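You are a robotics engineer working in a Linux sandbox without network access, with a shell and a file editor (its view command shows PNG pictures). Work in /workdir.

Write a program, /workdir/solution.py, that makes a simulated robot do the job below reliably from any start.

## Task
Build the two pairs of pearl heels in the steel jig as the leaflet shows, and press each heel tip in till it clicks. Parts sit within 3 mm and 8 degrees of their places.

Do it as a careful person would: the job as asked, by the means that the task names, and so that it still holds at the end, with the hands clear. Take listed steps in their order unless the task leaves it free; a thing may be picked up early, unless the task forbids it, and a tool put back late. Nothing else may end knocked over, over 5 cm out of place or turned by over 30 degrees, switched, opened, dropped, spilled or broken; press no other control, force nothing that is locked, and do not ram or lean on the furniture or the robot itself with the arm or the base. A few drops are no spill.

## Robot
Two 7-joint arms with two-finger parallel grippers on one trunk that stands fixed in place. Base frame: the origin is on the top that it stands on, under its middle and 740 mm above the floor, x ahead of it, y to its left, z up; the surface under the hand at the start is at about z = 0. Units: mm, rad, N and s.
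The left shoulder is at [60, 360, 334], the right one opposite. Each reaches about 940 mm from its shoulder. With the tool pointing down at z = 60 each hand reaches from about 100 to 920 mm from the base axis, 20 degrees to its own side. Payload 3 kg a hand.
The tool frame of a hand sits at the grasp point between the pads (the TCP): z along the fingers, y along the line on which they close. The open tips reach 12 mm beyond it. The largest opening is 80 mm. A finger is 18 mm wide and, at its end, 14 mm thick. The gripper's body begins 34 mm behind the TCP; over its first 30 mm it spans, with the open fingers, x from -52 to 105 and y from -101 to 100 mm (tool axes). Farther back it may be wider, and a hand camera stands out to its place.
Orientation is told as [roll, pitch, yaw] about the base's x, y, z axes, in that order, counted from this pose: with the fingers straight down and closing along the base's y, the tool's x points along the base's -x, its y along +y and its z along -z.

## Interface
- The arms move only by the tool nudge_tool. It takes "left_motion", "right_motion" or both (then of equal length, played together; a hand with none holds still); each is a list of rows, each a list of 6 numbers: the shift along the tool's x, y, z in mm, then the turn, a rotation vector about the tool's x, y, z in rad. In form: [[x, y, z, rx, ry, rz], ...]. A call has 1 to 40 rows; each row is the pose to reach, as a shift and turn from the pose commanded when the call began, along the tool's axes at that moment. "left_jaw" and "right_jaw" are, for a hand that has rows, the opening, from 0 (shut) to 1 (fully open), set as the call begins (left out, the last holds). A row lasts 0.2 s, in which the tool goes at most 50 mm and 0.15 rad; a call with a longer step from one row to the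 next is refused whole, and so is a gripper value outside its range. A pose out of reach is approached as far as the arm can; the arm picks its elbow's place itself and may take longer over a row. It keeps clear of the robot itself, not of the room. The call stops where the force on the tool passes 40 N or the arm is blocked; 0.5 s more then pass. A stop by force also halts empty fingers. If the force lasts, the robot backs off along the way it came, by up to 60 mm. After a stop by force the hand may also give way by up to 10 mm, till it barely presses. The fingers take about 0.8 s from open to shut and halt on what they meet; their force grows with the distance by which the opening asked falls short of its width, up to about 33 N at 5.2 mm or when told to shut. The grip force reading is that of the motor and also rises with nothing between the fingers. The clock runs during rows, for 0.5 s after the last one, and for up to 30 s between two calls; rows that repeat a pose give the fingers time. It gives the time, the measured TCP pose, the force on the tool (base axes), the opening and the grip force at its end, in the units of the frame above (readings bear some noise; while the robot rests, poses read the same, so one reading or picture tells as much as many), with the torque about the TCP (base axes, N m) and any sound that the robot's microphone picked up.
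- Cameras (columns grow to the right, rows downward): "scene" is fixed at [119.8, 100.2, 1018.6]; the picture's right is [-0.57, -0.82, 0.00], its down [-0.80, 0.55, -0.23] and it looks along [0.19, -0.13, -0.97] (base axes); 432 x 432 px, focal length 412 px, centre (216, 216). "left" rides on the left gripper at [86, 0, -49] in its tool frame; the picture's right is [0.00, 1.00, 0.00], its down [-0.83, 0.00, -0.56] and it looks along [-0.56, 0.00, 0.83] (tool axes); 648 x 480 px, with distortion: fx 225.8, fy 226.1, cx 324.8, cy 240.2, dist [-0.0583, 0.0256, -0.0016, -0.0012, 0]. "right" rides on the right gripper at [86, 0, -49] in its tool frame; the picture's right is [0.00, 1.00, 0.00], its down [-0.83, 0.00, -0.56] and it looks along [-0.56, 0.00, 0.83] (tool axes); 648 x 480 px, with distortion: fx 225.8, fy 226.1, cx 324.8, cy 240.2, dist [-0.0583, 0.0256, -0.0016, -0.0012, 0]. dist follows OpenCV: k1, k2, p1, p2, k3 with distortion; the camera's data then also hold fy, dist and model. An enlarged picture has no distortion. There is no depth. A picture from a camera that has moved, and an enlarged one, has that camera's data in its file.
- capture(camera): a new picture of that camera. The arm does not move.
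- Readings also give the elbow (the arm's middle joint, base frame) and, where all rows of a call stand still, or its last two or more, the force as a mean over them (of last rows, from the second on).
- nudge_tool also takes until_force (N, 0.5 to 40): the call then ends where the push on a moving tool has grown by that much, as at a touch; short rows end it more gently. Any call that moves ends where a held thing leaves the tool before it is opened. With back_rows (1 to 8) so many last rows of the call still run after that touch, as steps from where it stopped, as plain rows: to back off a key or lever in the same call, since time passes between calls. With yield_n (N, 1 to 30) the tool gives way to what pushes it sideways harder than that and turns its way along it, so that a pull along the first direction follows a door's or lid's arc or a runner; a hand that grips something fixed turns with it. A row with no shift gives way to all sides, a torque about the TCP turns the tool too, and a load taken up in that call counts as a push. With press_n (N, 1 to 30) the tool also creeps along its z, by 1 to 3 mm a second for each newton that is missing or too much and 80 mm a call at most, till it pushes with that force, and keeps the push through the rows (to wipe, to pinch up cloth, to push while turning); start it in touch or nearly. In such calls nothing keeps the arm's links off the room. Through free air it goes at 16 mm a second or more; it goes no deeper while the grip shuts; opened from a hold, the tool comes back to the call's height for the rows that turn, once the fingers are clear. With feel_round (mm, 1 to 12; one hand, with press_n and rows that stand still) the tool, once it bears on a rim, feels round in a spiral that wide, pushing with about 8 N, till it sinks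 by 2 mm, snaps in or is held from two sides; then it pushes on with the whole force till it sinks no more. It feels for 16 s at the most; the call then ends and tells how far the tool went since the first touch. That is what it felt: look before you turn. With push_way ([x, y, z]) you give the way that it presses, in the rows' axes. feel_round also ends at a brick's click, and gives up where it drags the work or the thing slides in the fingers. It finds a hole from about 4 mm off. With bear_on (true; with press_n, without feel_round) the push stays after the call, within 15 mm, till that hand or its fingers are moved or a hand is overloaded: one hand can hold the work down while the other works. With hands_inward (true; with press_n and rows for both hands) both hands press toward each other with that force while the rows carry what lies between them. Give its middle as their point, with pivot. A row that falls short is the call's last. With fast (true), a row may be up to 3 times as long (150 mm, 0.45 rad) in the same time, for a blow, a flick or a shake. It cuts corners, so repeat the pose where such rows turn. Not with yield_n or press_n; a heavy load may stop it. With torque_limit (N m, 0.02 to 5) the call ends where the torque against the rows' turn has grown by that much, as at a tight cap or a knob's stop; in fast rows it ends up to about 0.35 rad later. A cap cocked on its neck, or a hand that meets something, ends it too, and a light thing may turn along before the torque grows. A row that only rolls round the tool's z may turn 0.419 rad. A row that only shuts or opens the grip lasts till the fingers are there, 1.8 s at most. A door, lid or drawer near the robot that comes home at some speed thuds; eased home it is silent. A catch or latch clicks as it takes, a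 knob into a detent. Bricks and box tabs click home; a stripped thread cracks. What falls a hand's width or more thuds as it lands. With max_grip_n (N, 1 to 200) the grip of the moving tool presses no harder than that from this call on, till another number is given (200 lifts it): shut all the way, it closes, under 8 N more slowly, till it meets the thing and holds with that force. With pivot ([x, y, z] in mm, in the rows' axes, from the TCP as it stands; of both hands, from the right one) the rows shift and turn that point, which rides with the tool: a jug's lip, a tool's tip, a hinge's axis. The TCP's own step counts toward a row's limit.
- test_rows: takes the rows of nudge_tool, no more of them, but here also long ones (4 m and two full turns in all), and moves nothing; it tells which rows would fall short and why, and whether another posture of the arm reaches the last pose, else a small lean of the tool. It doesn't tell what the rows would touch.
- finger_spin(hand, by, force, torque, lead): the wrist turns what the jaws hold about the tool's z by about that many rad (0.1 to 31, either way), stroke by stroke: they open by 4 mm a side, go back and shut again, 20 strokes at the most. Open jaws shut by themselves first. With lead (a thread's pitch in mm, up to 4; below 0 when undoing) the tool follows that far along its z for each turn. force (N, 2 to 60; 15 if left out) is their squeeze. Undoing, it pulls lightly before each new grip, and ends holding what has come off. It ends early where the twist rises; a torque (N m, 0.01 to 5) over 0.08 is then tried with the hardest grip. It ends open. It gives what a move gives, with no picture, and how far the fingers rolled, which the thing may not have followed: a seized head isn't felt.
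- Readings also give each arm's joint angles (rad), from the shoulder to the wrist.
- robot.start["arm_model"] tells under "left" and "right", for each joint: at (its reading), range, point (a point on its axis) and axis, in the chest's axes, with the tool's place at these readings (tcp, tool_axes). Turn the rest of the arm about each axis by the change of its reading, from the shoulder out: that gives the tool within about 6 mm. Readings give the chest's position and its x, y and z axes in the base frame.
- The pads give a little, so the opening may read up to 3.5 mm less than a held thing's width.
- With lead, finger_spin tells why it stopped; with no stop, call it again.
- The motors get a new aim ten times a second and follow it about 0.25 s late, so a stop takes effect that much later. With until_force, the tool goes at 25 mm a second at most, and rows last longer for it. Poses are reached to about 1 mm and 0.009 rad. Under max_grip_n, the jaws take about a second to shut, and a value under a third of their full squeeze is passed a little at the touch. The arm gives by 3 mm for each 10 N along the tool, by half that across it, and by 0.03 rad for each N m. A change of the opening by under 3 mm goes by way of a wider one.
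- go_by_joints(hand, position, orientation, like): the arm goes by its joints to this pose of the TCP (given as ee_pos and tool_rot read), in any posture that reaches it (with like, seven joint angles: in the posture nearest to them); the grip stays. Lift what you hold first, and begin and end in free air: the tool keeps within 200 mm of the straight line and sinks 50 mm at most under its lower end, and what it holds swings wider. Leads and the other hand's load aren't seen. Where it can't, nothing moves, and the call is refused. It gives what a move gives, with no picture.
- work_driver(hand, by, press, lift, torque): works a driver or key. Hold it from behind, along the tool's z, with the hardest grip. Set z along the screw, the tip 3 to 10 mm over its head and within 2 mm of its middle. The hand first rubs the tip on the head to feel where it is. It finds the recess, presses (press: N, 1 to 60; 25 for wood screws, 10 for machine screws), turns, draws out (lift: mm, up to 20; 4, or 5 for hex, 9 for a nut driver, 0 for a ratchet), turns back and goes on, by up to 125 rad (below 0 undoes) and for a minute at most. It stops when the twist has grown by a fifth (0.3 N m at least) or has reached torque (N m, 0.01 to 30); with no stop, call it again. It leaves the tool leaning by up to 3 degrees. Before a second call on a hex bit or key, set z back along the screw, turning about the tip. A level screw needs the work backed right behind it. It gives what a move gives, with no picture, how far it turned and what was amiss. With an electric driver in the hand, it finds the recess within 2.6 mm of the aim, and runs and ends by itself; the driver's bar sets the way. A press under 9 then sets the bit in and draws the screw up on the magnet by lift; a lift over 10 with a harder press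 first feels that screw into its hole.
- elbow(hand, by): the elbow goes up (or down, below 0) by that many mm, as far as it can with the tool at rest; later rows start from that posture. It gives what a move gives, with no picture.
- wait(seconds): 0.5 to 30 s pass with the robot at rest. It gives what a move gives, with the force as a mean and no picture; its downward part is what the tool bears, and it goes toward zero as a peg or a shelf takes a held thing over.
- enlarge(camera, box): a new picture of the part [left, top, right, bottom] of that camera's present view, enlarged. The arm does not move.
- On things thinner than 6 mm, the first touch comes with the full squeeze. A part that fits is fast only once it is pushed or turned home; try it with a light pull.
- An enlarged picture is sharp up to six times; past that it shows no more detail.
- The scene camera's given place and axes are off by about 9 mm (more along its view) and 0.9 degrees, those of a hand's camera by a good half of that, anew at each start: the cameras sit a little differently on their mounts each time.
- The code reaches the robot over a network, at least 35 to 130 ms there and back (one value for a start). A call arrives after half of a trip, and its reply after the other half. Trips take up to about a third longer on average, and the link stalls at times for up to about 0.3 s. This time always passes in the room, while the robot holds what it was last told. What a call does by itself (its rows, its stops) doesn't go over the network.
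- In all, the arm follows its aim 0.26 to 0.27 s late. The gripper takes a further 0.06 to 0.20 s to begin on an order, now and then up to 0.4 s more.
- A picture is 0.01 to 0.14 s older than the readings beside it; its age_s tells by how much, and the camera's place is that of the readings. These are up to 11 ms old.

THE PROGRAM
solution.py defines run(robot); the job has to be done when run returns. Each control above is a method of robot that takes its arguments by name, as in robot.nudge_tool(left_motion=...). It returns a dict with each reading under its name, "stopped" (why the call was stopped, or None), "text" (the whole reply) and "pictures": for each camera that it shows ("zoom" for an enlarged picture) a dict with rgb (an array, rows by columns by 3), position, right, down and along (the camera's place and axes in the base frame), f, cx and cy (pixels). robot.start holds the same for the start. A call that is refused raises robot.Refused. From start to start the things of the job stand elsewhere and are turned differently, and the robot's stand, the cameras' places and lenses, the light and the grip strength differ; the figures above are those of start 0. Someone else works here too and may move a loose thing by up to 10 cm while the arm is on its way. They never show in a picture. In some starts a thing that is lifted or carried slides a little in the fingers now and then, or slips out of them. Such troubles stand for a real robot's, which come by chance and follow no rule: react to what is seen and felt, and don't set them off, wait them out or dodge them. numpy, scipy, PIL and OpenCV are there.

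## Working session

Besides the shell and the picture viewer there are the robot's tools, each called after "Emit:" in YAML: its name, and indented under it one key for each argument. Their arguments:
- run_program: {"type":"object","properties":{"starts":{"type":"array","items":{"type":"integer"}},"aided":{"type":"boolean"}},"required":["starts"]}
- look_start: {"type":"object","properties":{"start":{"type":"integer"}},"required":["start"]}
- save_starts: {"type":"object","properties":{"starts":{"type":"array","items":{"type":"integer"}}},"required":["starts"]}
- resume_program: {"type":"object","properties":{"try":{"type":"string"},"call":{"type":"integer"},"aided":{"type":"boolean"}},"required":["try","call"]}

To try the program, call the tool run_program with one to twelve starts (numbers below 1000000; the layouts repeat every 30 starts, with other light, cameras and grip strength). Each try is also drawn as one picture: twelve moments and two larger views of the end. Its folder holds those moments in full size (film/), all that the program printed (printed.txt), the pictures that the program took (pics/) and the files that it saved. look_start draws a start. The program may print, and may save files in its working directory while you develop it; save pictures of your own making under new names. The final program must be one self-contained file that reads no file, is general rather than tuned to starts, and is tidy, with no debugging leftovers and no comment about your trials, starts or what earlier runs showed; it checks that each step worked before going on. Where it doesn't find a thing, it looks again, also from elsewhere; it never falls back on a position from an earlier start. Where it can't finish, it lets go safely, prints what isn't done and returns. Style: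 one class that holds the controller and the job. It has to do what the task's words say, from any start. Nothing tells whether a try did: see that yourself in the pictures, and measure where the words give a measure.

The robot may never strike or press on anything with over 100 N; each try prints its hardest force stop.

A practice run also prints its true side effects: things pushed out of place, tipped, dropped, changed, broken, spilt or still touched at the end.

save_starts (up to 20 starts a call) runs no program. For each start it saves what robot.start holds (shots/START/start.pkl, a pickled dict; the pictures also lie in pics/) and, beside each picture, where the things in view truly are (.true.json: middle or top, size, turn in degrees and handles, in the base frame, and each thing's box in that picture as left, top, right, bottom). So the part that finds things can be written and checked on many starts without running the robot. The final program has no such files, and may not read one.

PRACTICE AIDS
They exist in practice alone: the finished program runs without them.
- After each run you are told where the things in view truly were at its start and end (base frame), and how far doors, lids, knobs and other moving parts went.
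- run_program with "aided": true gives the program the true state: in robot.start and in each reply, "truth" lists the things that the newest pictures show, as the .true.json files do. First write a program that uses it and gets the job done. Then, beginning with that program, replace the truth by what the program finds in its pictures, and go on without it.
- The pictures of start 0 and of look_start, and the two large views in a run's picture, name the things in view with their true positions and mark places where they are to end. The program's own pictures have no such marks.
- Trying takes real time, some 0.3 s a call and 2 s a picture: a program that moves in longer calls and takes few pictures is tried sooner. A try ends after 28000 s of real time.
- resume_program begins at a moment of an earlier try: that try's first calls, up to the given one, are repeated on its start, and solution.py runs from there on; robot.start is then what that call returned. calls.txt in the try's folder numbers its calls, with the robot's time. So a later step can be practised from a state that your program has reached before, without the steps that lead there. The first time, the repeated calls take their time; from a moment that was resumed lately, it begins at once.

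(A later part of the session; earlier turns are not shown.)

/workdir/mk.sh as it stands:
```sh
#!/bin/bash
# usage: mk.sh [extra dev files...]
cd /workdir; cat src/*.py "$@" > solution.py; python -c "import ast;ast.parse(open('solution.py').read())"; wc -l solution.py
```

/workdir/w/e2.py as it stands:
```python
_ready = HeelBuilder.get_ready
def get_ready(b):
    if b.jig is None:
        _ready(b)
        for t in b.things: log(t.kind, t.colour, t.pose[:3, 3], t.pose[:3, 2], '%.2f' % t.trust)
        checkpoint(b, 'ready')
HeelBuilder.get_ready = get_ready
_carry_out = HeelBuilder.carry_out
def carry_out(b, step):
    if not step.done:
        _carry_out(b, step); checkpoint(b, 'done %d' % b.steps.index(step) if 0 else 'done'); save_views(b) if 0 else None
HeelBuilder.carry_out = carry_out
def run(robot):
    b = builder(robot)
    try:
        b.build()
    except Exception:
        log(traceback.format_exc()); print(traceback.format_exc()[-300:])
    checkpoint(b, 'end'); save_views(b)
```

```bash
cd /workdir && tail -52 runs/023_start12/log.txt | cut -c1-150 | head -40; ./mk.sh w/spy.py w/e2.py
```

```text
  796 go l t 1246 [480.9, 111.8, 277.0] [-0.005, 0.41, -0.529] F [0.6, 0.4, 0.3] w 80.0 0.1   
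== CHECKPOINT 798 taken cpu 419
  799 go l t 1253 [435.0, 146.8, 135.4] [-0.002, 0.525, 0.523] F [0.5, -0.2, 0.2] w 80.0 0.1   
  808 nu l t 1270 [435.3, 145.3, 137.1] [0.002, 0.562, 0.522] F [-0.6, 0.8, -0.5] w 80.0 0.0   
  810 nu l t 1274 [435.3, 146.3, 71.3] [0.002, 0.562, 0.527] F [0.0, 0.2, 0.5] w 32.4 0.1 {'until_force': 10, 'left_jaw': 0.4}  
take tip black trust 0.62 sup 0.39 [430.55 143.77  18.39] [0.08 0.06 0.72] [ 0.86  0.5  -0.01] cost 4.63 True
  812 nu l t 1276 [434.3, 147.6, 48.2] [0.002, 0.564, 0.527] F [0.0, 0.2, 0.1] w 32.4 0.1 {'until_force': 8}  
  813 nu l t 1277 [435.0, 146.1, 40.5] [0.002, 0.562, 0.527] F [-0.1, 0.1, -0.1] w 32.4 0.1 {'until_force': 8}  
  814 nu l t 1278 [434.8, 144.7, 33.8] [0.002, 0.562, 0.527] F [0.2, -0.1, 0.5] w 32.4 0.0 {'until_force': 8}  
  815 nu l t 1280 [434.9, 145.5, 27.3] [0.002, 0.562, 0.527] F [0.3, 0.0, 1.3] w 32.4 0.1 {'until_force': 5}  
at [ 0.1  -0.74  0.58]
  816 nu l t 1281 [434.9, 145.5, 27.2] [0.002, 0.562, 0.527] F [0.4, 0.3, 0.0] w 16.7 40.0 {'left_jaw': 0.0}  
  817 nu l t 1284 [436.4, 146.4, 136.5] [0.002, 0.562, 0.527] F [0.3, 0.2, 0.1] w 16.7 39.9   
== CHECKPOINT 817 taken cpu 437
818 go_by_joints REFUSED it found no way there; nothing moved {'hand': 'left', 'position': [357.19, -177.421, 131.819], 'orientation': [0.003, -1.023,
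  820 nu l t 1291 [357.4, -176.7, 132.4] [-0.002, -1.023, -2.417] F [0.3, -0.1, -1.2] w 16.7 40.3   
led None [0.21 0.72 0.58] [-0.56  0.22  0.63  0.05 -0.47 -0.29  0.24]
load tip share 0.73 [-1.44 -0.15 10.13] d [-0.96 -0.15  0.87] turn [104.57  22.84  64.36]
  823 go l t 1293 [349.9, -171.1, 190.2] [0.04, -1.018, -2.635] F [0.1, -0.5, 0.1] w 16.7 39.4   
  824 go l t 1294 [358.8, -177.8, 130.5] [-0.005, -1.051, -2.56] F [-0.4, -0.1, 0.6] w 16.7 40.2   
  826 nu l t 1296 [359.3, -178.0, 115.3] [-0.005, -1.049, -2.56] F [-0.1, -0.3, -0.6] w 16.7 40.0 {'until_force': 8}  
load tip share 0.77 [-1.56 -0.14 10.26] d [-0.12  0.02  0.13] turn [13.76  2.42  9.08]
base keeper share 0.49 [ 0.61 -0.03 -0.38]
seat share 0.05 [-0.   -0.08 -0.  ]
  829 nu l t 1297 [358.3, -177.6, 111.0] [-0.005, -1.049, -2.56] F [-0.2, 0.1, 0.2] w 16.7 40.4 {'until_force': 8}  
  830 nu l t 1298 [360.4, -178.3, 109.9] [-0.005, -1.049, -2.56] F [-0.4, -0.4, -0.8] w 16.7 40.3 {'until_force': 8}  
  831 nu l t 1299 [360.9, -176.9, 106.2] [-0.005, -1.049, -2.56] F [0.0, 0.6, -0.5] w 16.7 40.1 {'until_force': 8}  
  832 nu l t 1300 [360.8, -176.8, 103.1] [-0.005, -1.049, -2.56] F [0.6, -0.4, -0.5] w 16.7 40.4 {'until_force': 8}  
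  833 nu l t 1303 [360.2, -177.9, 97.2] [-0.005, -1.049, -2.56] F [-0.3, -0.1, -0.2] w 16.7 39.9 {'until_force': 4.0} stopped in row 9 (left hand): FO
peck tip 0 [ 0.33 -0.23 -3.39]
  834 nu l t 1304 [359.8, -177.7, 94.6] [-0.005, -1.049, -2.56] F [-0.5, 0.1, -1.0] w 16.7 40.3 {'until_force': 7} stopped in row 4 (left hand): FORCE
in [-0.07 -0.03  5.91]
  835 nu l t 1306 [359.9, -177.7, 94.9] [-0.005, -1.049, -2.56] F [-0.2, -0.7, 0.5] w 26.7 0.1 {'left_jaw': 0.34}  
  836 nu l t 1307 [359.7, -178.6, 141.0] [-0.005, -1.049, -2.559] F [0.1, 0.0, -0.7] w 26.7 0.1   
placed tip share 0.63 [-0.04  0.15  5.36] lean 0.016
  838 nu l t 1309 [360.5, -178.5, 150.7] [-0.005, -1.049, -2.56] F [0.0, -0.6, 0.3] w 26.7 0.3   
  839 nu l t 1310 [360.5, -178.5, 150.6] [-0.005, -1.049, -2.56] F [0.2, -0.4, 0.0] w 79.9 0.0 {'left_jaw': 1.0}  
  840 go l t 1312 [348.6, -162.5, 115.1] [-0.03, -0.492, -2.828] F [-0.8, -0.5, 0.7] w 79.9 0.0   
  841 go l t 1313 [350.7, -183.1, 148.2] [0.002, -0.005, -3.141] F [0.3, -0.7, 1.0] w 79.9 0.0   
  842 nu l t 1315 [350.4, -182.5, 148.1] [0.002, 0.0, 3.142] F [0.7, 0.2, -0.5] w 0.1 30.1 {'left_jaw': 0.0}  
2195 solution.py
```

Emit:
run_program:
  starts: [0,2,7,8,9,10,13]

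```text
start 0: the program ran to its end; ended at 1240 s after 804 calls; force stops 0; side effects: none; picture: runs/024_start0/film.png
truly, at the start (base frame, mm): keeper plate middle [466.0, 4.0, 25.0], turned -90.0 degrees; pink heel block middle [182.0, 105.0, 39.0], turned -4.0 degrees; gold crystal ring middle [456.0, -176.0, 13.0], turned -65.0 degrees; white pearl middle [460.0, 362.0, 22.0], turned -112.0 degrees; pink heel block middle [316.0, -363.0, 39.0], turned -67.0 degrees; gold crystal ring middle [233.0, 319.0, 13.0], turned -46.0 degrees; white pearl middle [249.0, 136.0, 22.0], turned -73.0 degrees; silver heel block middle [270.0, -279.0, 43.0], turned -47.0 degrees; silver crystal ring middle [138.0, -12.0, 4.0], turned 174.0 degrees; grey pearl middle [372.0, -314.0, 22.0], turned 0.0 degrees; silver heel block middle [190.0, 285.0, 39.0], turned -3.0 degrees; silver crystal ring middle [411.0, -43.0, 13.0], turned -114.0 degrees; grey pearl middle [489.0, 272.0, 22.0], turned -122.0 degrees; heel tip middle [336.0, 327.0, 21.0], turned -26.0 degrees; heel tip middle [380.0, 307.0, 21.0], turned 134.0 degrees; heel tip middle [161.0, -210.0, 12.0], turned 9.0 degrees
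truly, at the end (base frame, mm): keeper plate middle [351.0, 4.0, 38.0], turned -90.0 degrees; pink heel block middle [354.0, 33.0, 49.0], turned -93.0 degrees; gold crystal ring middle [351.0, 91.0, 49.0], turned -31.0 degrees; white pearl middle [351.0, 91.0, 66.0], turned 67.0 degrees; pink heel block middle [354.0, 91.0, 49.0], turned -89.0 degrees; gold crystal ring middle [351.0, 33.0, 49.0], turned 26.0 degrees; white pearl middle [351.0, 33.0, 66.0], turned -97.0 degrees; silver heel block middle [353.0, -25.0, 49.0], turned -89.0 degrees; silver crystal ring middle [351.0, -84.0, 75.0], turned -175.0 degrees; grey pearl middle [351.0, -84.0, 58.0], turned 24.0 degrees; silver heel block middle [354.0, -83.0, 49.0], turned -91.0 degrees; silver crystal ring middle [351.0, -26.0, 75.0], turned -114.0 degrees; grey pearl middle [351.0, -26.0, 58.0], turned -123.0 degrees; heel tip middle [351.0, -83.0, 80.0], turned -71.0 degrees; heel tip middle [351.0, -25.0, 80.0], turned 107.0 degrees; heel tip middle [351.0, 33.0, 80.0], turned -111.0 degrees
Setback: the white pearl has moved.
Both pairs of heels are built, and all four tips are pressed home.

start 2: the program ran to its end; ended at 1202 s after 785 calls; force stops 0; side effects: none; picture: runs/024_start2/film.png
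truly, at the start (base frame, mm): keeper plate middle [466.0, -296.0, 25.0], turned -90.0 degrees; pink heel block middle [473.0, 7.0, 39.0], turned 93.0 degrees; gold crystal ring middle [203.0, -417.0, 13.0], turned 1.0 degrees; white pearl middle [394.0, 100.0, 22.0], turned 15.0 degrees; pink heel block middle [137.0, -613.0, 30.0], turned 94.0 degrees; gold crystal ring middle [364.0, 46.0, 13.0], turned 95.0 degrees; white pearl middle [291.0, -641.0, 22.0], turned -145.0 degrees; silver heel block middle [362.0, -541.0, 39.0], turned -58.0 degrees; silver crystal ring middle [256.0, -1.0, 13.0], turned -24.0 degrees; grey pearl middle [195.0, -522.0, 22.0], turned 61.0 degrees; silver heel block middle [185.0, -45.0, 39.0], turned -53.0 degrees; silver crystal ring middle [456.0, -594.0, 13.0], turned -15.0 degrees; grey pearl middle [194.0, -138.0, 22.0], turned 43.0 degrees; heel tip middle [265.0, 18.0, 21.0], turned -95.0 degrees; heel tip middle [171.0, -239.0, 12.0], turned 103.0 degrees; heel tip middle [442.0, -552.0, 21.0], turned -165.0 degrees
truly, at the end (base frame, mm): keeper plate middle [351.0, -296.0, 38.0], turned -90.0 degrees; pink heel block middle [353.0, -209.0, 49.0], turned -89.0 degrees; gold crystal ring middle [351.0, -267.0, 49.0], turned 16.0 degrees; white pearl middle [352.0, -267.0, 66.0], turned 13.0 degrees; pink heel block middle [354.0, -267.0, 49.0], turned -90.0 degrees; gold crystal ring middle [351.0, -209.0, 49.0], turned 82.0 degrees; white pearl middle [351.0, -209.0, 66.0], turned -70.0 degrees; silver heel block middle [353.0, -383.0, 49.0], turned -89.0 degrees; silver crystal ring middle [351.0, -325.0, 75.0], turned -25.0 degrees; grey pearl middle [351.0, -383.0, 58.0], turned 102.0 degrees; silver heel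 block middle [353.0, -325.0, 49.0], turned -89.0 degrees; silver crystal ring middle [351.0, -383.0, 75.0], turned -60.0 degrees; grey pearl middle [351.0, -325.0, 58.0], turned 66.0 degrees; heel tip middle [351.0, -383.0, 80.0], turned 50.0 degrees; heel tip middle [351.0, -325.0, 80.0], turned 165.0 degrees; heel tip middle [351.0, -209.0, 80.0], turned -112.0 degrees
Setback: the black tip is no longer there.
Both pairs of heels are built, and all four tips are pressed home.

start 7: the program ran to its end; ended at 1368 s after 899 calls; force stops 0; side effects: none; picture: runs/024_start7/film.png
truly, at the start (base frame, mm): keeper plate middle [466.0, 4.0, 25.0], turned -90.0 degrees; pink heel block middle [246.0, 320.0, 39.0], turned -123.0 degrees; gold crystal ring middle [499.0, -250.0, 13.0], turned -35.0 degrees; white pearl middle [394.0, 209.0, 22.0], turned -178.0 degrees; pink heel block middle [284.0, -310.0, 39.0], turned 101.0 degrees; gold crystal ring middle [174.0, 246.0, 10.0], turned 173.0 degrees; white pearl middle [189.0, -193.0, 22.0], turned 58.0 degrees; silver heel block middle [428.0, -208.0, 39.0], turned -55.0 degrees; silver crystal ring middle [474.0, 238.0, 13.0], turned 78.0 degrees; grey pearl middle [182.0, -289.0, 22.0], turned -18.0 degrees; silver heel block middle [318.0, 336.0, 39.0], turned 150.0 degrees; silver crystal ring middle [414.0, -99.0, 13.0], turned 87.0 degrees; grey pearl middle [305.0, 221.0, 22.0], turned 124.0 degrees; heel tip middle [207.0, 377.0, 21.0], turned -103.0 degrees; heel tip middle [186.0, 197.0, 21.0], turned -113.0 degrees; heel tip middle [143.0, -244.0, 12.0], turned 79.0 degrees
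truly, at the end (base frame, mm): keeper plate middle [351.0, 5.0, 38.0], turned -90.0 degrees; pink heel block middle [353.0, 33.0, 49.0], turned -89.0 degrees; gold crystal ring middle [351.0, 91.0, 49.0], turned -64.0 degrees; white pearl middle [352.0, 91.0, 66.0], turned -179.0 degrees; pink heel block middle [354.0, 91.0, 49.0], turned -90.0 degrees; gold crystal ring middle [351.0, 33.0, 49.0], turned -160.0 degrees; white pearl middle [351.0, 33.0, 66.0], turned 110.0 degrees; silver heel block middle [353.0, -83.0, 49.0], turned -90.0 degrees; silver crystal ring middle [351.0, -25.0, 75.0], turned 34.0 degrees; grey pearl middle [351.0, -83.0, 58.0], turned -105.0 degrees; silver heel block middle [353.0, -25.0, 49.0], turned -90.0 degrees; silver crystal ring middle [351.0, -83.0, 75.0], turned 85.0 degrees; grey pearl middle [351.0, -25.0, 58.0], turned 113.0 degrees; heel tip middle [351.0, -25.0, 80.0], turned -51.0 degrees; heel tip middle [351.0, 33.0, 80.0], turned -159.0 degrees; heel tip middle [351.0, -83.0, 80.0], turned 49.0 degrees
Setback: the block does not go in.
Setback: the ring has slipped.
Setback: the gold ring is no longer there.
Both pairs of heels are built, and all four tips are pressed home.

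start 8: the program ran to its end; ended at 1256 s after 805 calls; force stops 0; side effects: none; picture: runs/024_start8/film.png
truly, at the start (base frame, mm): keeper plate middle [466.0, -196.0, 25.0], turned -90.0 degrees; pink heel block middle [455.0, 111.0, 39.0], turned 7.0 degrees; gold crystal ring middle [373.0, -432.0, 13.0], turned 106.0 degrees; white pearl middle [215.0, 98.0, 22.0], turned -74.0 degrees; pink heel block middle [360.0, -552.0, 39.0], turned 161.0 degrees; gold crystal ring middle [185.0, 170.0, 13.0], turned 109.0 degrees; white pearl middle [251.0, -554.0, 22.0], turned 173.0 degrees; silver heel block middle [476.0, -489.0, 39.0], turned -145.0 degrees; silver crystal ring middle [455.0, 22.0, 13.0], turned 55.0 degrees; grey pearl middle [272.0, -241.0, 22.0], turned 25.0 degrees; silver heel block middle [257.0, 160.0, 39.0], turned -123.0 degrees; silver crystal ring middle [311.0, -395.0, 13.0], turned 113.0 degrees; grey pearl middle [185.0, -15.0, 22.0], turned -103.0 degrees; heel tip middle [193.0, -319.0, 21.0], turned 15.0 degrees; heel tip middle [186.0, -124.0, 21.0], turned 112.0 degrees; heel tip middle [179.0, 110.0, 12.0], turned -177.0 degrees
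truly, at the end (base frame, mm): keeper plate middle [351.0, -196.0, 38.0], turned -90.0 degrees; pink heel block middle [353.0, -109.0, 49.0], turned -89.0 degrees; gold crystal ring middle [352.0, -166.0, 49.0], turned 137.0 degrees; white pearl middle [351.0, -109.0, 66.0], turned -59.0 degrees; pink heel block middle [354.0, -167.0, 49.0], turned -92.0 degrees; gold crystal ring middle [351.0, -109.0, 49.0], turned 86.0 degrees; white pearl middle [351.0, -166.0, 66.0], turned -142.0 degrees; silver heel block middle [354.0, -283.0, 49.0], turned -88.0 degrees; silver crystal ring middle [351.0, -225.0, 75.0], turned 44.0 degrees; grey pearl middle [352.0, -283.0, 58.0], turned 44.0 degrees; silver heel block middle [354.0, -225.0, 49.0], turned -90.0 degrees; silver crystal ring middle [351.0, -283.0, 75.0], turned 113.0 degrees; grey pearl middle [351.0, -225.0, 58.0], turned -108.0 degrees; heel tip middle [351.0, -283.0, 80.0], turned -4.0 degrees; heel tip middle [351.0, -109.0, 80.0], turned 133.0 degrees; heel tip middle [351.0, -225.0, 80.0], turned -176.0 degrees
Setback: the block has slipped.
Both pairs of heels are built, and all four tips are pressed home.

start 9: the program ran to its end; ended at 1384 s after 880 calls; force stops 0; side effects: none; picture: runs/024_start9/film.png
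truly, at the start (base frame, mm): keeper plate middle [466.0, 4.0, 25.0], turned -90.0 degrees; pink heel block middle [418.0, 345.0, 39.0], turned -115.0 degrees; gold crystal ring middle [486.0, -259.0, 13.0], turned -12.0 degrees; white pearl middle [192.0, 241.0, 22.0], turned 47.0 degrees; pink heel block middle [283.0, -316.0, 39.0], turned 94.0 degrees; gold crystal ring middle [478.0, 385.0, 13.0], turned -109.0 degrees; white pearl middle [372.0, -307.0, 22.0], turned -58.0 degrees; silver heel block middle [224.0, -222.0, 39.0], turned -175.0 degrees; silver crystal ring middle [408.0, 42.0, 13.0], turned -147.0 degrees; grey pearl middle [112.0, -222.0, 13.0], turned 129.0 degrees; silver heel block middle [231.0, 357.0, 39.0], turned 21.0 degrees; silver crystal ring middle [436.0, -74.0, 13.0], turned -169.0 degrees; grey pearl middle [277.0, 219.0, 22.0], turned 112.0 degrees; heel tip middle [173.0, 181.0, 12.0], turned 176.0 degrees; heel tip middle [189.0, 292.0, 21.0], turned -166.0 degrees; heel tip middle [177.0, 45.0, 12.0], turned 60.0 degrees
truly, at the end (base frame, mm): keeper plate middle [351.0, 4.0, 38.0], turned -90.0 degrees; pink heel block middle [353.0, 91.0, 49.0], turned -90.0 degrees; gold crystal ring middle [351.0, 91.0, 49.0], turned 33.0 degrees; white pearl middle [351.0, 33.0, 66.0], turned -13.0 degrees; pink heel block middle [353.0, 33.0, 49.0], turned -90.0 degrees; gold crystal ring middle [351.0, 34.0, 49.0], turned -174.0 degrees; white pearl middle [351.0, 91.0, 66.0], turned -43.0 degrees; silver heel block middle [353.0, -25.0, 49.0], turned -89.0 degrees; silver crystal ring middle [351.0, -83.0, 75.0], turned 171.0 degrees; grey pearl middle [351.0, -83.0, 58.0], turned 56.0 degrees; silver heel block middle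 [353.0, -83.0, 49.0], turned -90.0 degrees; silver crystal ring middle [351.0, -25.0, 75.0], turned -154.0 degrees; grey pearl middle [351.0, -25.0, 58.0], turned 96.0 degrees; heel tip middle [351.0, 91.0, 80.0], turned 144.0 degrees; heel tip middle [351.0, -83.0, 80.0], turned -94.0 degrees; heel tip middle [351.0, 33.0, 80.0], turned 73.0 degrees
Both pairs of heels are built, and all four tips are pressed home.

start 10: the program ran to its end; ended at 1120 s after 776 calls; force stops 0; side effects: none; picture: runs/024_start10/film.png
truly, at the start (base frame, mm): keeper plate middle [466.0, 4.0, 25.0], turned -90.0 degrees; pink heel block middle [497.0, 259.0, 39.0], turned 144.0 degrees; pink heel block middle [441.0, -281.0, 39.0], turned -171.0 degrees; white pearl middle [184.0, 1.0, 22.0], turned 30.0 degrees; silver heel block middle [244.0, -161.0, 39.0], turned -77.0 degrees; grey pearl middle [456.0, -372.0, 22.0], turned 47.0 degrees; silver heel block middle [264.0, 234.0, 39.0], turned 140.0 degrees; grey pearl middle [211.0, 318.0, 22.0], turned 61.0 degrees; heel leaflet middle [620.0, -10.0, 133.0], turned -90.0 degrees; heel jig middle [346.0, 4.0, 28.0], turned -90.0 degrees; heel kit board middle [351.0, 4.0, 11.0], turned -90.0 degrees
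truly, at the end (base frame, mm): keeper plate middle [351.0, 5.0, 38.0], turned -90.0 degrees; pink heel block middle [353.0, 91.0, 49.0], turned -89.0 degrees; gold crystal ring middle [351.0, 91.0, 49.0], turned 167.0 degrees; white pearl middle [351.0, 91.0, 66.0], turned -87.0 degrees; pink heel block middle [353.0, 34.0, 49.0], turned -90.0 degrees; gold crystal ring middle [351.0, 33.0, 49.0], turned 120.0 degrees; white pearl middle [351.0, 33.0, 66.0], turned 59.0 degrees; silver heel block middle [354.0, -83.0, 49.0], turned -89.0 degrees; silver crystal ring middle [351.0, -25.0, 75.0], turned 24.0 degrees; grey pearl middle [351.0, -25.0, 58.0], turned 93.0 degrees; silver heel block middle [354.0, -25.0, 49.0], turned -91.0 degrees; silver crystal ring middle [352.0, -83.0, 75.0], turned 125.0 degrees; grey pearl middle [351.0, -83.0, 58.0], turned 154.0 degrees; heel tip middle [351.0, 91.0, 80.0], turned 19.0 degrees; heel tip middle [351.0, -83.0, 80.0], turned 119.0 degrees; heel tip middle [351.0, 34.0, 80.0], turned -20.0 degrees
Both pairs of heels are built, and all four tips are pressed home.

start 13: the program ran to its end; ended at 1237 s after 797 calls; force stops 0; side effects: none; picture: runs/024_start13/film.png
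truly, at the start (base frame, mm): keeper plate middle [466.0, 4.0, 25.0], turned -90.0 degrees; pink heel block middle [324.0, 212.0, 39.0], turned -133.0 degrees; gold crystal ring middle [252.0, -368.0, 13.0], turned -165.0 degrees; white pearl middle [406.0, 415.0, 22.0], turned 77.0 degrees; pink heel block middle [293.0, -286.0, 39.0], turned 164.0 degrees; gold crystal ring middle [116.0, 145.0, 4.0], turned 85.0 degrees; white pearl middle [431.0, -253.0, 22.0], turned 24.0 degrees; silver heel block middle [164.0, -218.0, 36.0], turned -30.0 degrees; silver crystal ring middle [463.0, 189.0, 13.0], turned -126.0 degrees; grey pearl middle [273.0, -76.0, 22.0], turned 98.0 degrees; silver heel block middle [453.0, 289.0, 39.0], turned -129.0 degrees; silver crystal ring middle [433.0, -153.0, 13.0], turned -90.0 degrees; grey pearl middle [464.0, 385.0, 22.0], turned -16.0 degrees; heel tip middle [200.0, 367.0, 21.0], turned -129.0 degrees; heel tip middle [395.0, -152.0, 21.0], turned 93.0 degrees; heel tip middle [205.0, 54.0, 21.0], turned -77.0 degrees
truly, at the end (base frame, mm): keeper plate middle [351.0, 4.0, 38.0], turned -90.0 degrees; pink heel block middle [354.0, 33.0, 49.0], turned -90.0 degrees; gold crystal ring middle [352.0, 91.0, 49.0], turned -105.0 degrees; white pearl middle [352.0, 33.0, 66.0], turned -120.0 degrees; pink heel block middle [354.0, 91.0, 49.0], turned -90.0 degrees; gold crystal ring middle [352.0, 33.0, 49.0], turned 91.0 degrees; white pearl middle [352.0, 91.0, 66.0], turned 68.0 degrees; silver heel block middle [353.0, -83.0, 49.0], turned -91.0 degrees; silver crystal ring middle [351.0, -83.0, 75.0], turned -141.0 degrees; grey pearl middle [351.0, -24.0, 58.0], turned 107.0 degrees; silver heel block middle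 [354.0, -25.0, 49.0], turned -89.0 degrees; silver crystal ring middle [351.0, -24.0, 75.0], turned -73.0 degrees; grey pearl middle [351.0, -83.0, 58.0], turned 103.0 degrees; heel tip middle [351.0, -83.0, 80.0], turned -103.0 degrees; heel tip middle [351.0, 91.0, 80.0], turned 126.0 degrees; heel tip middle [351.0, -25.0, 80.0], turned -49.0 degrees
Setback: the left hand does not get there that way.
Both pairs of heels are built, and all four tips are pressed home.
```

```bash
cd /workdir; for r in runs/024_*; do echo "$r: $(awk '/^peck/{k=$2;n=$3} /^in /{printf "%s%d ",substr(k,1,1),n}' $r/log.txt)"; done; L=runs/024_start7/log.txt; n=$(grep -n "does not go in" $L | cut -d: -f1); sed -n "$((n-125)),$((n+32))p" $L | grep -v "FORCE *$" | cut -c1-190
```

```text
runs/024_start0: b1 b3 b0 b4 k1 r0 r0 p0 p1 p0 p0 r0 r0 t2 t0 t0 t0 
runs/024_start10: b0 b0 b0 b1 k0 r1 r0 p0 p0 p0 p0 r0 r0 t3 t0 t4 t2 
runs/024_start13: b0 b2 b3 b0 k0 r0 r1 p0 p0 p0 p1 r2 r0 t0 t1 t1 t0 
runs/024_start2: b0 b0 b1 b2 k0 r0 r0 p0 p3 p0 p0 r0 r0 t0 t0 t0 t0 
runs/024_start7: b0 b0 b0 b2 k0 r0 r2 p0 p0 p0 p0 r0 r0 t0 t1 t1 t0 
runs/024_start8: b0 b0 b0 b0 k0 r0 r2 p0 p0 p0 p0 r0 r0 t10 t0 t0 t0 
runs/024_start9: b1 b0 b0 b4 k0 r0 r0 p0 p0 p0 p0 r0 r0 t0 t0 t0 t0 
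  130 nu r t 250 [243.8, 321.9, 102.0] [0.003, 0.26, 0.557] F [-0.2, -0.2, -0.5] w 22.4 0.1 {'until_force': 10, 'right_jaw': 0.28}  
take block pink trust 0.73 sup 0.44 [243.7  321.13  28.86] [-0.12  0.06  0.15] [0. 0. 1.] cost 2.50 True
  132 nu r t 252 [244.4, 321.4, 79.9] [0.003, 0.26, 0.557] F [0.3, 0.4, -0.7] w 22.4 0.1 {'until_force': 8}  
  133 nu r t 254 [243.9, 321.4, 71.7] [0.002, 0.26, 0.557] F [-0.8, -0.4, -0.3] w 22.4 0.0 {'until_force': 8}  
  134 nu r t 255 [243.7, 321.4, 65.0] [0.004, 0.26, 0.557] F [-0.4, 0.4, 0.0] w 22.4 0.0 {'until_force': 8}  
  135 nu r t 256 [244.6, 322.4, 58.1] [0.004, 0.26, 0.557] F [-0.6, 0.3, 0.2] w 22.4 0.0 {'until_force': 5}  
at [0.34 0.82 0.2 ]
  136 nu r t 258 [244.6, 322.4, 58.0] [0.004, 0.26, 0.557] F [0.0, -0.6, -0.4] w 7.6 21.4 {'right_jaw': 0.0}  
  137 nu r t 260 [243.9, 321.1, 167.5] [0.002, 0.26, 0.557] F [-1.3, -0.1, -0.8] w 7.6 22.1   
== CHECKPOINT 137 taken cpu 133
  138 go r t 263 [351.8, 33.7, 158.7] [0.005, 0.262, 1.129] F [0.0, 0.0, 0.6] w 7.6 21.3   
load block share 0.76 [-10.9    0.08  47.71] d [ 0.24  0.16 -0.02] turn [-3.82  6.93 12.22]
  142 nu r t 264 [351.2, 34.0, 158.6] [0.0, 0.251, 1.145] F [0.2, -0.4, -0.4] w 7.6 21.6   
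  144 nu r t 268 [351.8, 34.0, 85.3] [0.002, 0.251, 1.145] F [0.6, 0.2, 0.5] w 7.6 22.3 {'until_force': 8}  
load block share 0.76 [-10.88   0.09  47.76] d [0.01 0.02 0.05] turn [ 1.1   1.26 -8.21]
base jig share 0.57 [ 0.01  0.08 -0.29]
  147 nu r t 269 [351.8, 34.3, 81.8] [0.002, 0.251, 1.136] F [-0.3, -0.9, -0.2] w 7.6 21.7 {'until_force': 8}  
  148 nu r t 270 [351.5, 35.0, 78.9] [0.002, 0.251, 1.136] F [-0.4, -0.4, 0.0] w 7.6 21.8 {'until_force': 8}  
  149 nu r t 271 [351.4, 34.0, 76.3] [0.002, 0.251, 1.136] F [0.1, -0.4, -0.3] w 7.6 22.2 {'until_force': 8}  
  150 nu r t 272 [351.7, 34.2, 73.0] [0.002, 0.251, 1.136] F [0.1, -0.3, 0.2] w 7.6 21.8 {'until_force': 8}  
peck block 0 [ 0.01 -0.47 -3.07]
in [ 0.01 -0.47 -0.67]
  152 nu r t 275 [351.5, 33.7, 67.7] [0.002, 0.251, 1.136] F [0.2, -0.9, 0.7] w 17.0 0.0 {'right_jaw': 0.21}  
  153 nu r t 276 [351.1, 33.5, 113.1] [0.002, 0.251, 1.136] F [0.1, -0.4, -1.4] w 17.0 0.1   
placed block share 0.64 [ 0.17 -0.35 -1.11] lean 0.008
  155 nu r t 278 [351.3, 33.6, 150.4] [0.002, 0.251, 1.136] F [-0.5, 0.1, -0.2] w 17.0 0.0   
  156 nu r t 280 [351.1, 33.7, 150.3] [0.002, 0.251, 1.136] F [-0.9, 0.9, -0.1] w 79.8 0.1 {'right_jaw': 1.0}  
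== CHECKPOINT 156 done cpu 134
  157 go r t 293 [318.1, 337.2, 167.7] [0.002, -0.002, -0.34] F [-0.1, -0.1, 0.2] w 79.8 0.0   
  162 go r t 304 [317.5, 341.2, 160.4] [0.011, -0.096, -2.091] F [-0.1, 0.2, 0.8] w 79.8 0.2   
  165 nu r t 309 [319.1, 337.5, 167.9] [-0.003, 0.002, -2.059] F [0.4, 0.2, 0.0] w 79.8 0.0   
  167 nu r t 312 [319.4, 338.1, 102.9] [-0.003, 0.002, -2.059] F [-0.7, 0.0, -0.2] w 21.9 0.1 {'until_force': 10, 'right_jaw': 0.28}  
take block silver trust 0.70 sup 0.50 [318.86 338.11  29.06] [0.16 0.11 0.23] [-0. -0.  1.] cost 1.96 True
  169 nu r t 314 [319.2, 338.1, 80.6] [-0.003, 0.002, -2.059] F [-0.2, -0.5, 0.4] w 21.9 0.1 {'until_force': 8}  
  170 nu r t 316 [318.7, 338.2, 71.5] [-0.003, 0.002, -2.059] F [-0.8, -0.8, -0.6] w 21.9 0.1 {'until_force': 8}  
  171 nu r t 317 [318.8, 338.4, 65.6] [-0.003, 0.002, -2.059] F [-0.1, 0.2, 0.2] w 21.9 0.0 {'until_force': 8}  
  172 nu r t 318 [318.5, 338.3, 58.6] [-0.003, 0.002, -2.059] F [0.0, 0.6, -1.1] w 21.9 0.1 {'until_force': 5}  
at [-0.52  0.09  0.31]
  173 nu r t 319 [318.5, 338.3, 58.6] [-0.002, 0.002, -2.059] F [-0.1, 0.1, 0.4] w 7.7 22.2 {'right_jaw': 0.0}  
  174 nu r t 322 [319.8, 338.3, 168.5] [-0.003, 0.002, -2.059] F [0.0, -0.2, -0.5] w 7.7 21.9   
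== CHECKPOINT 174 taken cpu 152
  175 go r t 325 [350.7, -24.6, 159.7] [-0.002, -0.004, 2.398] F [0.5, -0.1, -0.8] w 7.7 22.3   
load block share 0.61 [ 0.47  0.25 49.47] d [0.38 0.22 0.16] turn [ 2.1  10.54 -0.02]
  179 nu r t 326 [350.6, -25.0, 159.3] [-0.002, -0.004, 2.4] F [0.5, 0.3, 0.0] w 7.7 22.1   
  181 nu r t 330 [350.9, -24.9, 86.7] [-0.002, -0.004, 2.4] F [0.6, 0.8, -0.4] w 7.7 22.0 {'until_force': 8}  
load block share 0.60 [ 0.52  0.27 49.44] d [ 0.05  0.01 -0.03] turn [ 0.16 -0.65 -0.  ]
base jig share 0.45 [ 0.17 -0.05 -0.31]
  184 nu r t 331 [350.8, -24.7, 82.1] [-0.002, -0.004, 2.4] F [-0.4, 0.1, -0.9] w 7.7 22.0 {'until_force': 8}  
  185 nu r t 332 [350.9, -24.8, 79.3] [-0.002, -0.004, 2.4] F [-0.1, 0.1, 0.4] w 7.7 22.0 {'until_force': 8}  
  186 nu r t 333 [351.1, -24.7, 76.6] [-0.002, -0.004, 2.4] F [0.2, -0.1, -0.5] w 7.7 22.4 {'until_force': 8}  
  187 nu r t 334 [351.0, -24.7, 74.1] [-0.002, -0.004, 2.4] F [-0.1, 0.3, 0.0] w 7.7 21.5 {'until_force': 8}  
peck block 0 [0.06 0.13 1.18]
peck block 1 [-0.13  0.11  0.98]
peck block 2 [-0.13  0.01  0.98]
peck block 3 [0.47 0.65 1.08]
peck block 4 [-0.21 -0.04  1.08]
peck block 5 [ 0.41 -0.32  0.78]
peck block 6 [-0.3   1.27  0.98]
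peck block 7 [-0.17 -0.97  0.98]
peck block 8 [0.84 0.   0.68]
peck block 9 [-0.46  1.14  0.98]
peck block 10 [ 0.08 -0.98  0.78]
peck block 11 [0.11 0.95 0.68]
peck block 12 [-0.31 -0.68  0.78]
peck block 13 [ 0.59 -0.28  0.98]
peck block 14 [-0.67  1.87  1.08]
peck block 15 [-0.38 -1.45  0.78]
  204 nu r t 380 [350.8, -25.4, 71.3] [0.005, -0.007, 2.386] F [0.1, 0.6, 4.7] w 7.7 22.5 {'press_n': 6, 'feel_round': 2}  {'the right tool went since the first touch': [-0.2, 0.5, -0.8]}
  205 nu r t 381 [351.3, -24.4, 83.7] [-0.002, -0.009, 2.391] F [0.7, -0.3, -0.6] w 7.7 21.8 {'until_force': 8}  
load block share 0.57 [-0.2   0.48 48.67] d [-0.73  0.21 -0.77] turn [ -4.16 -13.92   0.03]
base jig share 0.46 [-0.03 -0.18 -0.19]
  208 nu r t 382 [350.3, -24.7, 79.3] [-0.009, 0.004, 2.391] F [-0.3, 0.6, 0.2] w 7.7 21.4 {'until_force': 8}  
  209 nu r t 383 [351.6, -25.9, 79.1] [-0.009, 0.004, 2.393] F [-0.2, -0.5, -0.8] w 7.7 22.2 {'until_force': 8}  
  210 nu r t 384 [350.7, -25.3, 74.9] [-0.007, 0.004, 2.393] F [0.6, -0.2, -0.7] w 7.7 21.5 {'until_force': 8}  
  211 nu r t 385 [351.4, -24.8, 73.4] [-0.007, 0.004, 2.393] F [-0.4, 0.6, -0.9] w 7.7 21.6 {'until_force': 8}  
peck block 0 [0.54 0.1  0.93]
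peck block 1 [-0.66  0.7   1.03]
peck block 2 [ 0.59 -0.21  0.73]
peck block 3 [0.04 0.4  0.83]
peck block 4 [-0.73  0.03  0.93]
peck block 5 [ 0.59 -0.71  0.63]
peck block 6 [0.17 1.23 0.83]
peck block 7 [-0.53 -1.    0.83]
peck block 8 [1.22 0.52 0.83]
peck block 9 [-1.2   0.83  1.03]
peck block 10 [-0.03 -1.4   0.73]
  223 nu r t 410 [351.4, -24.0, 71.3] [0.0, 0.002, 2.402] F [-0.4, -1.0, 3.6] w 7.7 22.3 {'until_force': 6.2}  
peck block 11 [0.14 0.82 0.63]
  224 nu r t 412 [350.5, -25.3, 71.5] [-0.002, 0.004, 2.402] F [-0.4, 0.3, 3.1] w 7.7 22.2 {'until_force': 6.4}  
peck block 12 [-0.63 -0.48  0.83]
  225 nu r t 414 [352.6, -25.3, 71.4] [-0.002, 0.004, 2.402] F [-0.3, 0.3, 2.1] w 7.7 22.0 {'until_force': 6.6}  
peck block 13 [ 1.47 -0.48  0.73]
  226 nu r t 416 [350.6, -23.8, 71.3] [-0.003, 0.003, 2.402] F [-0.4, -0.6, 2.1] w 7.7 21.4 {'until_force': 6.8}  
peck block 14 [-0.53  1.09  0.63]
  227 nu r t 418 [350.7, -25.9, 71.4] [-0.002, 0.003, 2.402] F [-0.2, -0.4, 3.9] w 7.7 21.6 {'until_force': 7.0}  
peck block 15 [-0.46 -1.04  0.73]
  228 nu r t 435 [350.4, -26.3, 70.7] [-0.003, 0.007, 2.384] F [0.2, 0.2, 8.1] w 7.9 21.5 {'press_n': 6, 'feel_round': 2}  {'the right tool went since the first touch': [-0.4, -0.7, -0.6]}
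SETBACK the block does not go in
  229 nu r t 437 [349.7, -27.9, 146.9] [-0.002, 0.007, 2.393] F [0.6, -0.4, -0.4] w 7.9 21.6   
  230 go r t 441 [350.2, 324.8, 168.2] [-0.005, 0.002, 2.618] F [0.3, 0.3, 0.2] w 7.9 22.0   
  231 nu r t 445 [350.3, 324.7, 78.3] [-0.005, 0.002, 2.618] F [-0.1, 0.0, -0.3] w 7.9 21.7 {'until_force': 8}  
  233 nu r t 450 [349.9, 324.7, 57.8] [-0.005, 0.002, 2.618] F [-0.2, 0.1, -0.4] w 17.6 0.0 {'right_jaw': 0.22}  
  234 nu r t 452 [350.7, 323.9, 150.1] [-0.005, 0.002, 2.618] F [0.2, 0.1, 0.1] w 17.6 0.1   
  235 nu r t 453 [350.8, 323.9, 149.9] [-0.005, 0.002, 2.618] F [0.3, -0.3, -0.2] w 79.9 0.0 {'right_jaw': 1.0}  
  236 go r t 456 [318.4, 272.4, 266.4] [0.003, 0.401, -2.091] F [0.0, 0.1, -1.2] w 79.9 0.1   
  241 go r t 474 [348.2, 325.6, 167.7] [0.0, 0.002, -2.229] F [0.2, 1.0, -0.2] w 79.9 0.0   
  246 go r t 479 [351.8, 328.2, 160.4] [0.019, -0.094, 2.625] F [0.2, 0.4, -0.7] w 79.9 0.1   
  249 nu r t 482 [348.1, 326.1, 167.7] [0.0, 0.002, 2.686] F [0.1, 0.5, -0.2] w 79.9 0.0   
  251 nu r t 485 [348.7, 325.8, 102.7] [-0.001, 0.002, 2.684] F [0.5, -0.6, -0.6] w 22.5 0.0 {'until_force': 10, 'right_jaw': 0.28}  
take block silver trust 0.69 sup 0.45 [348.65 325.8   29.05] [ 0.11 -0.25  0.32] [-0.  0.  1.] cost 1.94 True
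  253 nu r t 487 [348.8, 325.6, 80.3] [-0.001, 0.002, 2.684] F [-0.4, 0.0, -0.4] w 22.5 0.0 {'until_force': 8}  
  254 nu r t 489 [348.8, 325.4, 72.5] [0.0, 0.002, 2.686] F [-0.1, 0.2, 0.2] w 22.5 0.1 {'until_force': 8}  
  255 nu r t 490 [348.9, 325.6, 65.3] [-0.001, 0.002, 2.686] F [0.3, -0.4, -0.4] w 22.5 0.1 {'until_force': 8}  
  256 nu r t 491 [348.8, 325.9, 57.9] [-0.001, 0.002, 2.686] F [0.2, 0.0, -0.2] w 22.5 0.1 {'until_force': 5}  
at [ 0.07  0.35 -0.47]
  257 nu r t 492 [348.8, 325.8, 57.9] [-0.001, 0.002, 2.684] F [0.0, 0.1, 0.5] w 7.5 22.2 {'right_jaw': 0.0}  
  258 nu r t 495 [349.1, 325.2, 167.5] [0.0, 0.002, 2.684] F [0.3, 0.5, -1.0] w 7.5 22.1   
== CHECKPOINT 258 taken cpu 174
  259 go r t 499 [351.1, -25.0, 159.0] [-0.005, -0.003, -0.129] F [-0.3, -0.4, -1.7] w 7.5 21.8   
load block share 0.74 [ 0.31  0.2  48.81] d [0.32 0.18 0.28] turn [  1.94   9.16 -87.12]
  263 nu r t 500 [350.7, -25.1, 159.5] [0.0, -0.01, -0.215] F [0.0, -0.2, -0.4] w 7.5 22.0   
  265 nu r t 504 [351.0, -24.7, 86.2] [0.002, -0.01, -0.215] F [-0.5, 0.5, 0.3] w 7.5 22.2 {'until_force': 8}  
load block share 0.74 [ 0.34  0.21 48.82] d [0.02 0.01 0.  ] turn [ 0.2   1.32 -2.92]
base jig share 0.61 [-0.1   0.52  0.04]
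  268 nu r t 505 [350.8, -25.1, 82.4] [0.0, -0.011, -0.224] F [-0.6, 0.2, 0.4] w 7.5 22.0 {'until_force': 8}  
  269 nu r t 506 [350.6, -23.9, 78.8] [0.002, -0.011, -0.224] F [1.1, 0.0, 0.3] w 7.5 22.0 {'until_force': 8}  
  270 nu r t 507 [350.7, -24.2, 76.3] [0.002, -0.011, -0.224] F [0.3, 0.2, 0.3] w 7.5 22.2 {'until_force': 8}  
  271 nu r t 508 [350.5, -24.3, 72.9] [0.0, -0.011, -0.224] F [-0.1, 0.2, -0.6] w 7.5 21.6 {'until_force': 8}  
```

```bash
cd /workdir && ls && cat mk.sh && wc -l src/*.py && ls runs | tail -20
```

```text
ba.py
base.py
dev.py
dv.py
fs.py
gv.py
kin.py
mk.sh
mont.py
pics
prof.py
py
runs
shots
shp.py
solution.py
src
st.py
start0
tile.py
tr.py
v
w
#!/bin/bash
# usage: mk.sh [extra dev files...]
cd /workdir; cat src/*.py "$@" > solution.py; python -c "import ast;ast.parse(open('solution.py').read())"; wc -l solution.py
    74 src/00_head.py
    82 src/10_geom.py
   217 src/20_contour.py
   161 src/25_models.py
   257 src/30_detect.py
   256 src/40_arm.py
   113 src/45_grips.py
   271 src/50_core.py
   123 src/60_find.py
   318 src/70_pick.py
   144 src/80_place.py
   106 src/90_job.py
  2122 total
020_start7
021_start16
021_start3
021_start4
022_start3
022_start4
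022_start6
023_start1
023_start12
023_start16
023_start3
023_start4
023_start6
024_start0
024_start10
024_start13
024_start2
024_start7
024_start8
024_start9
```

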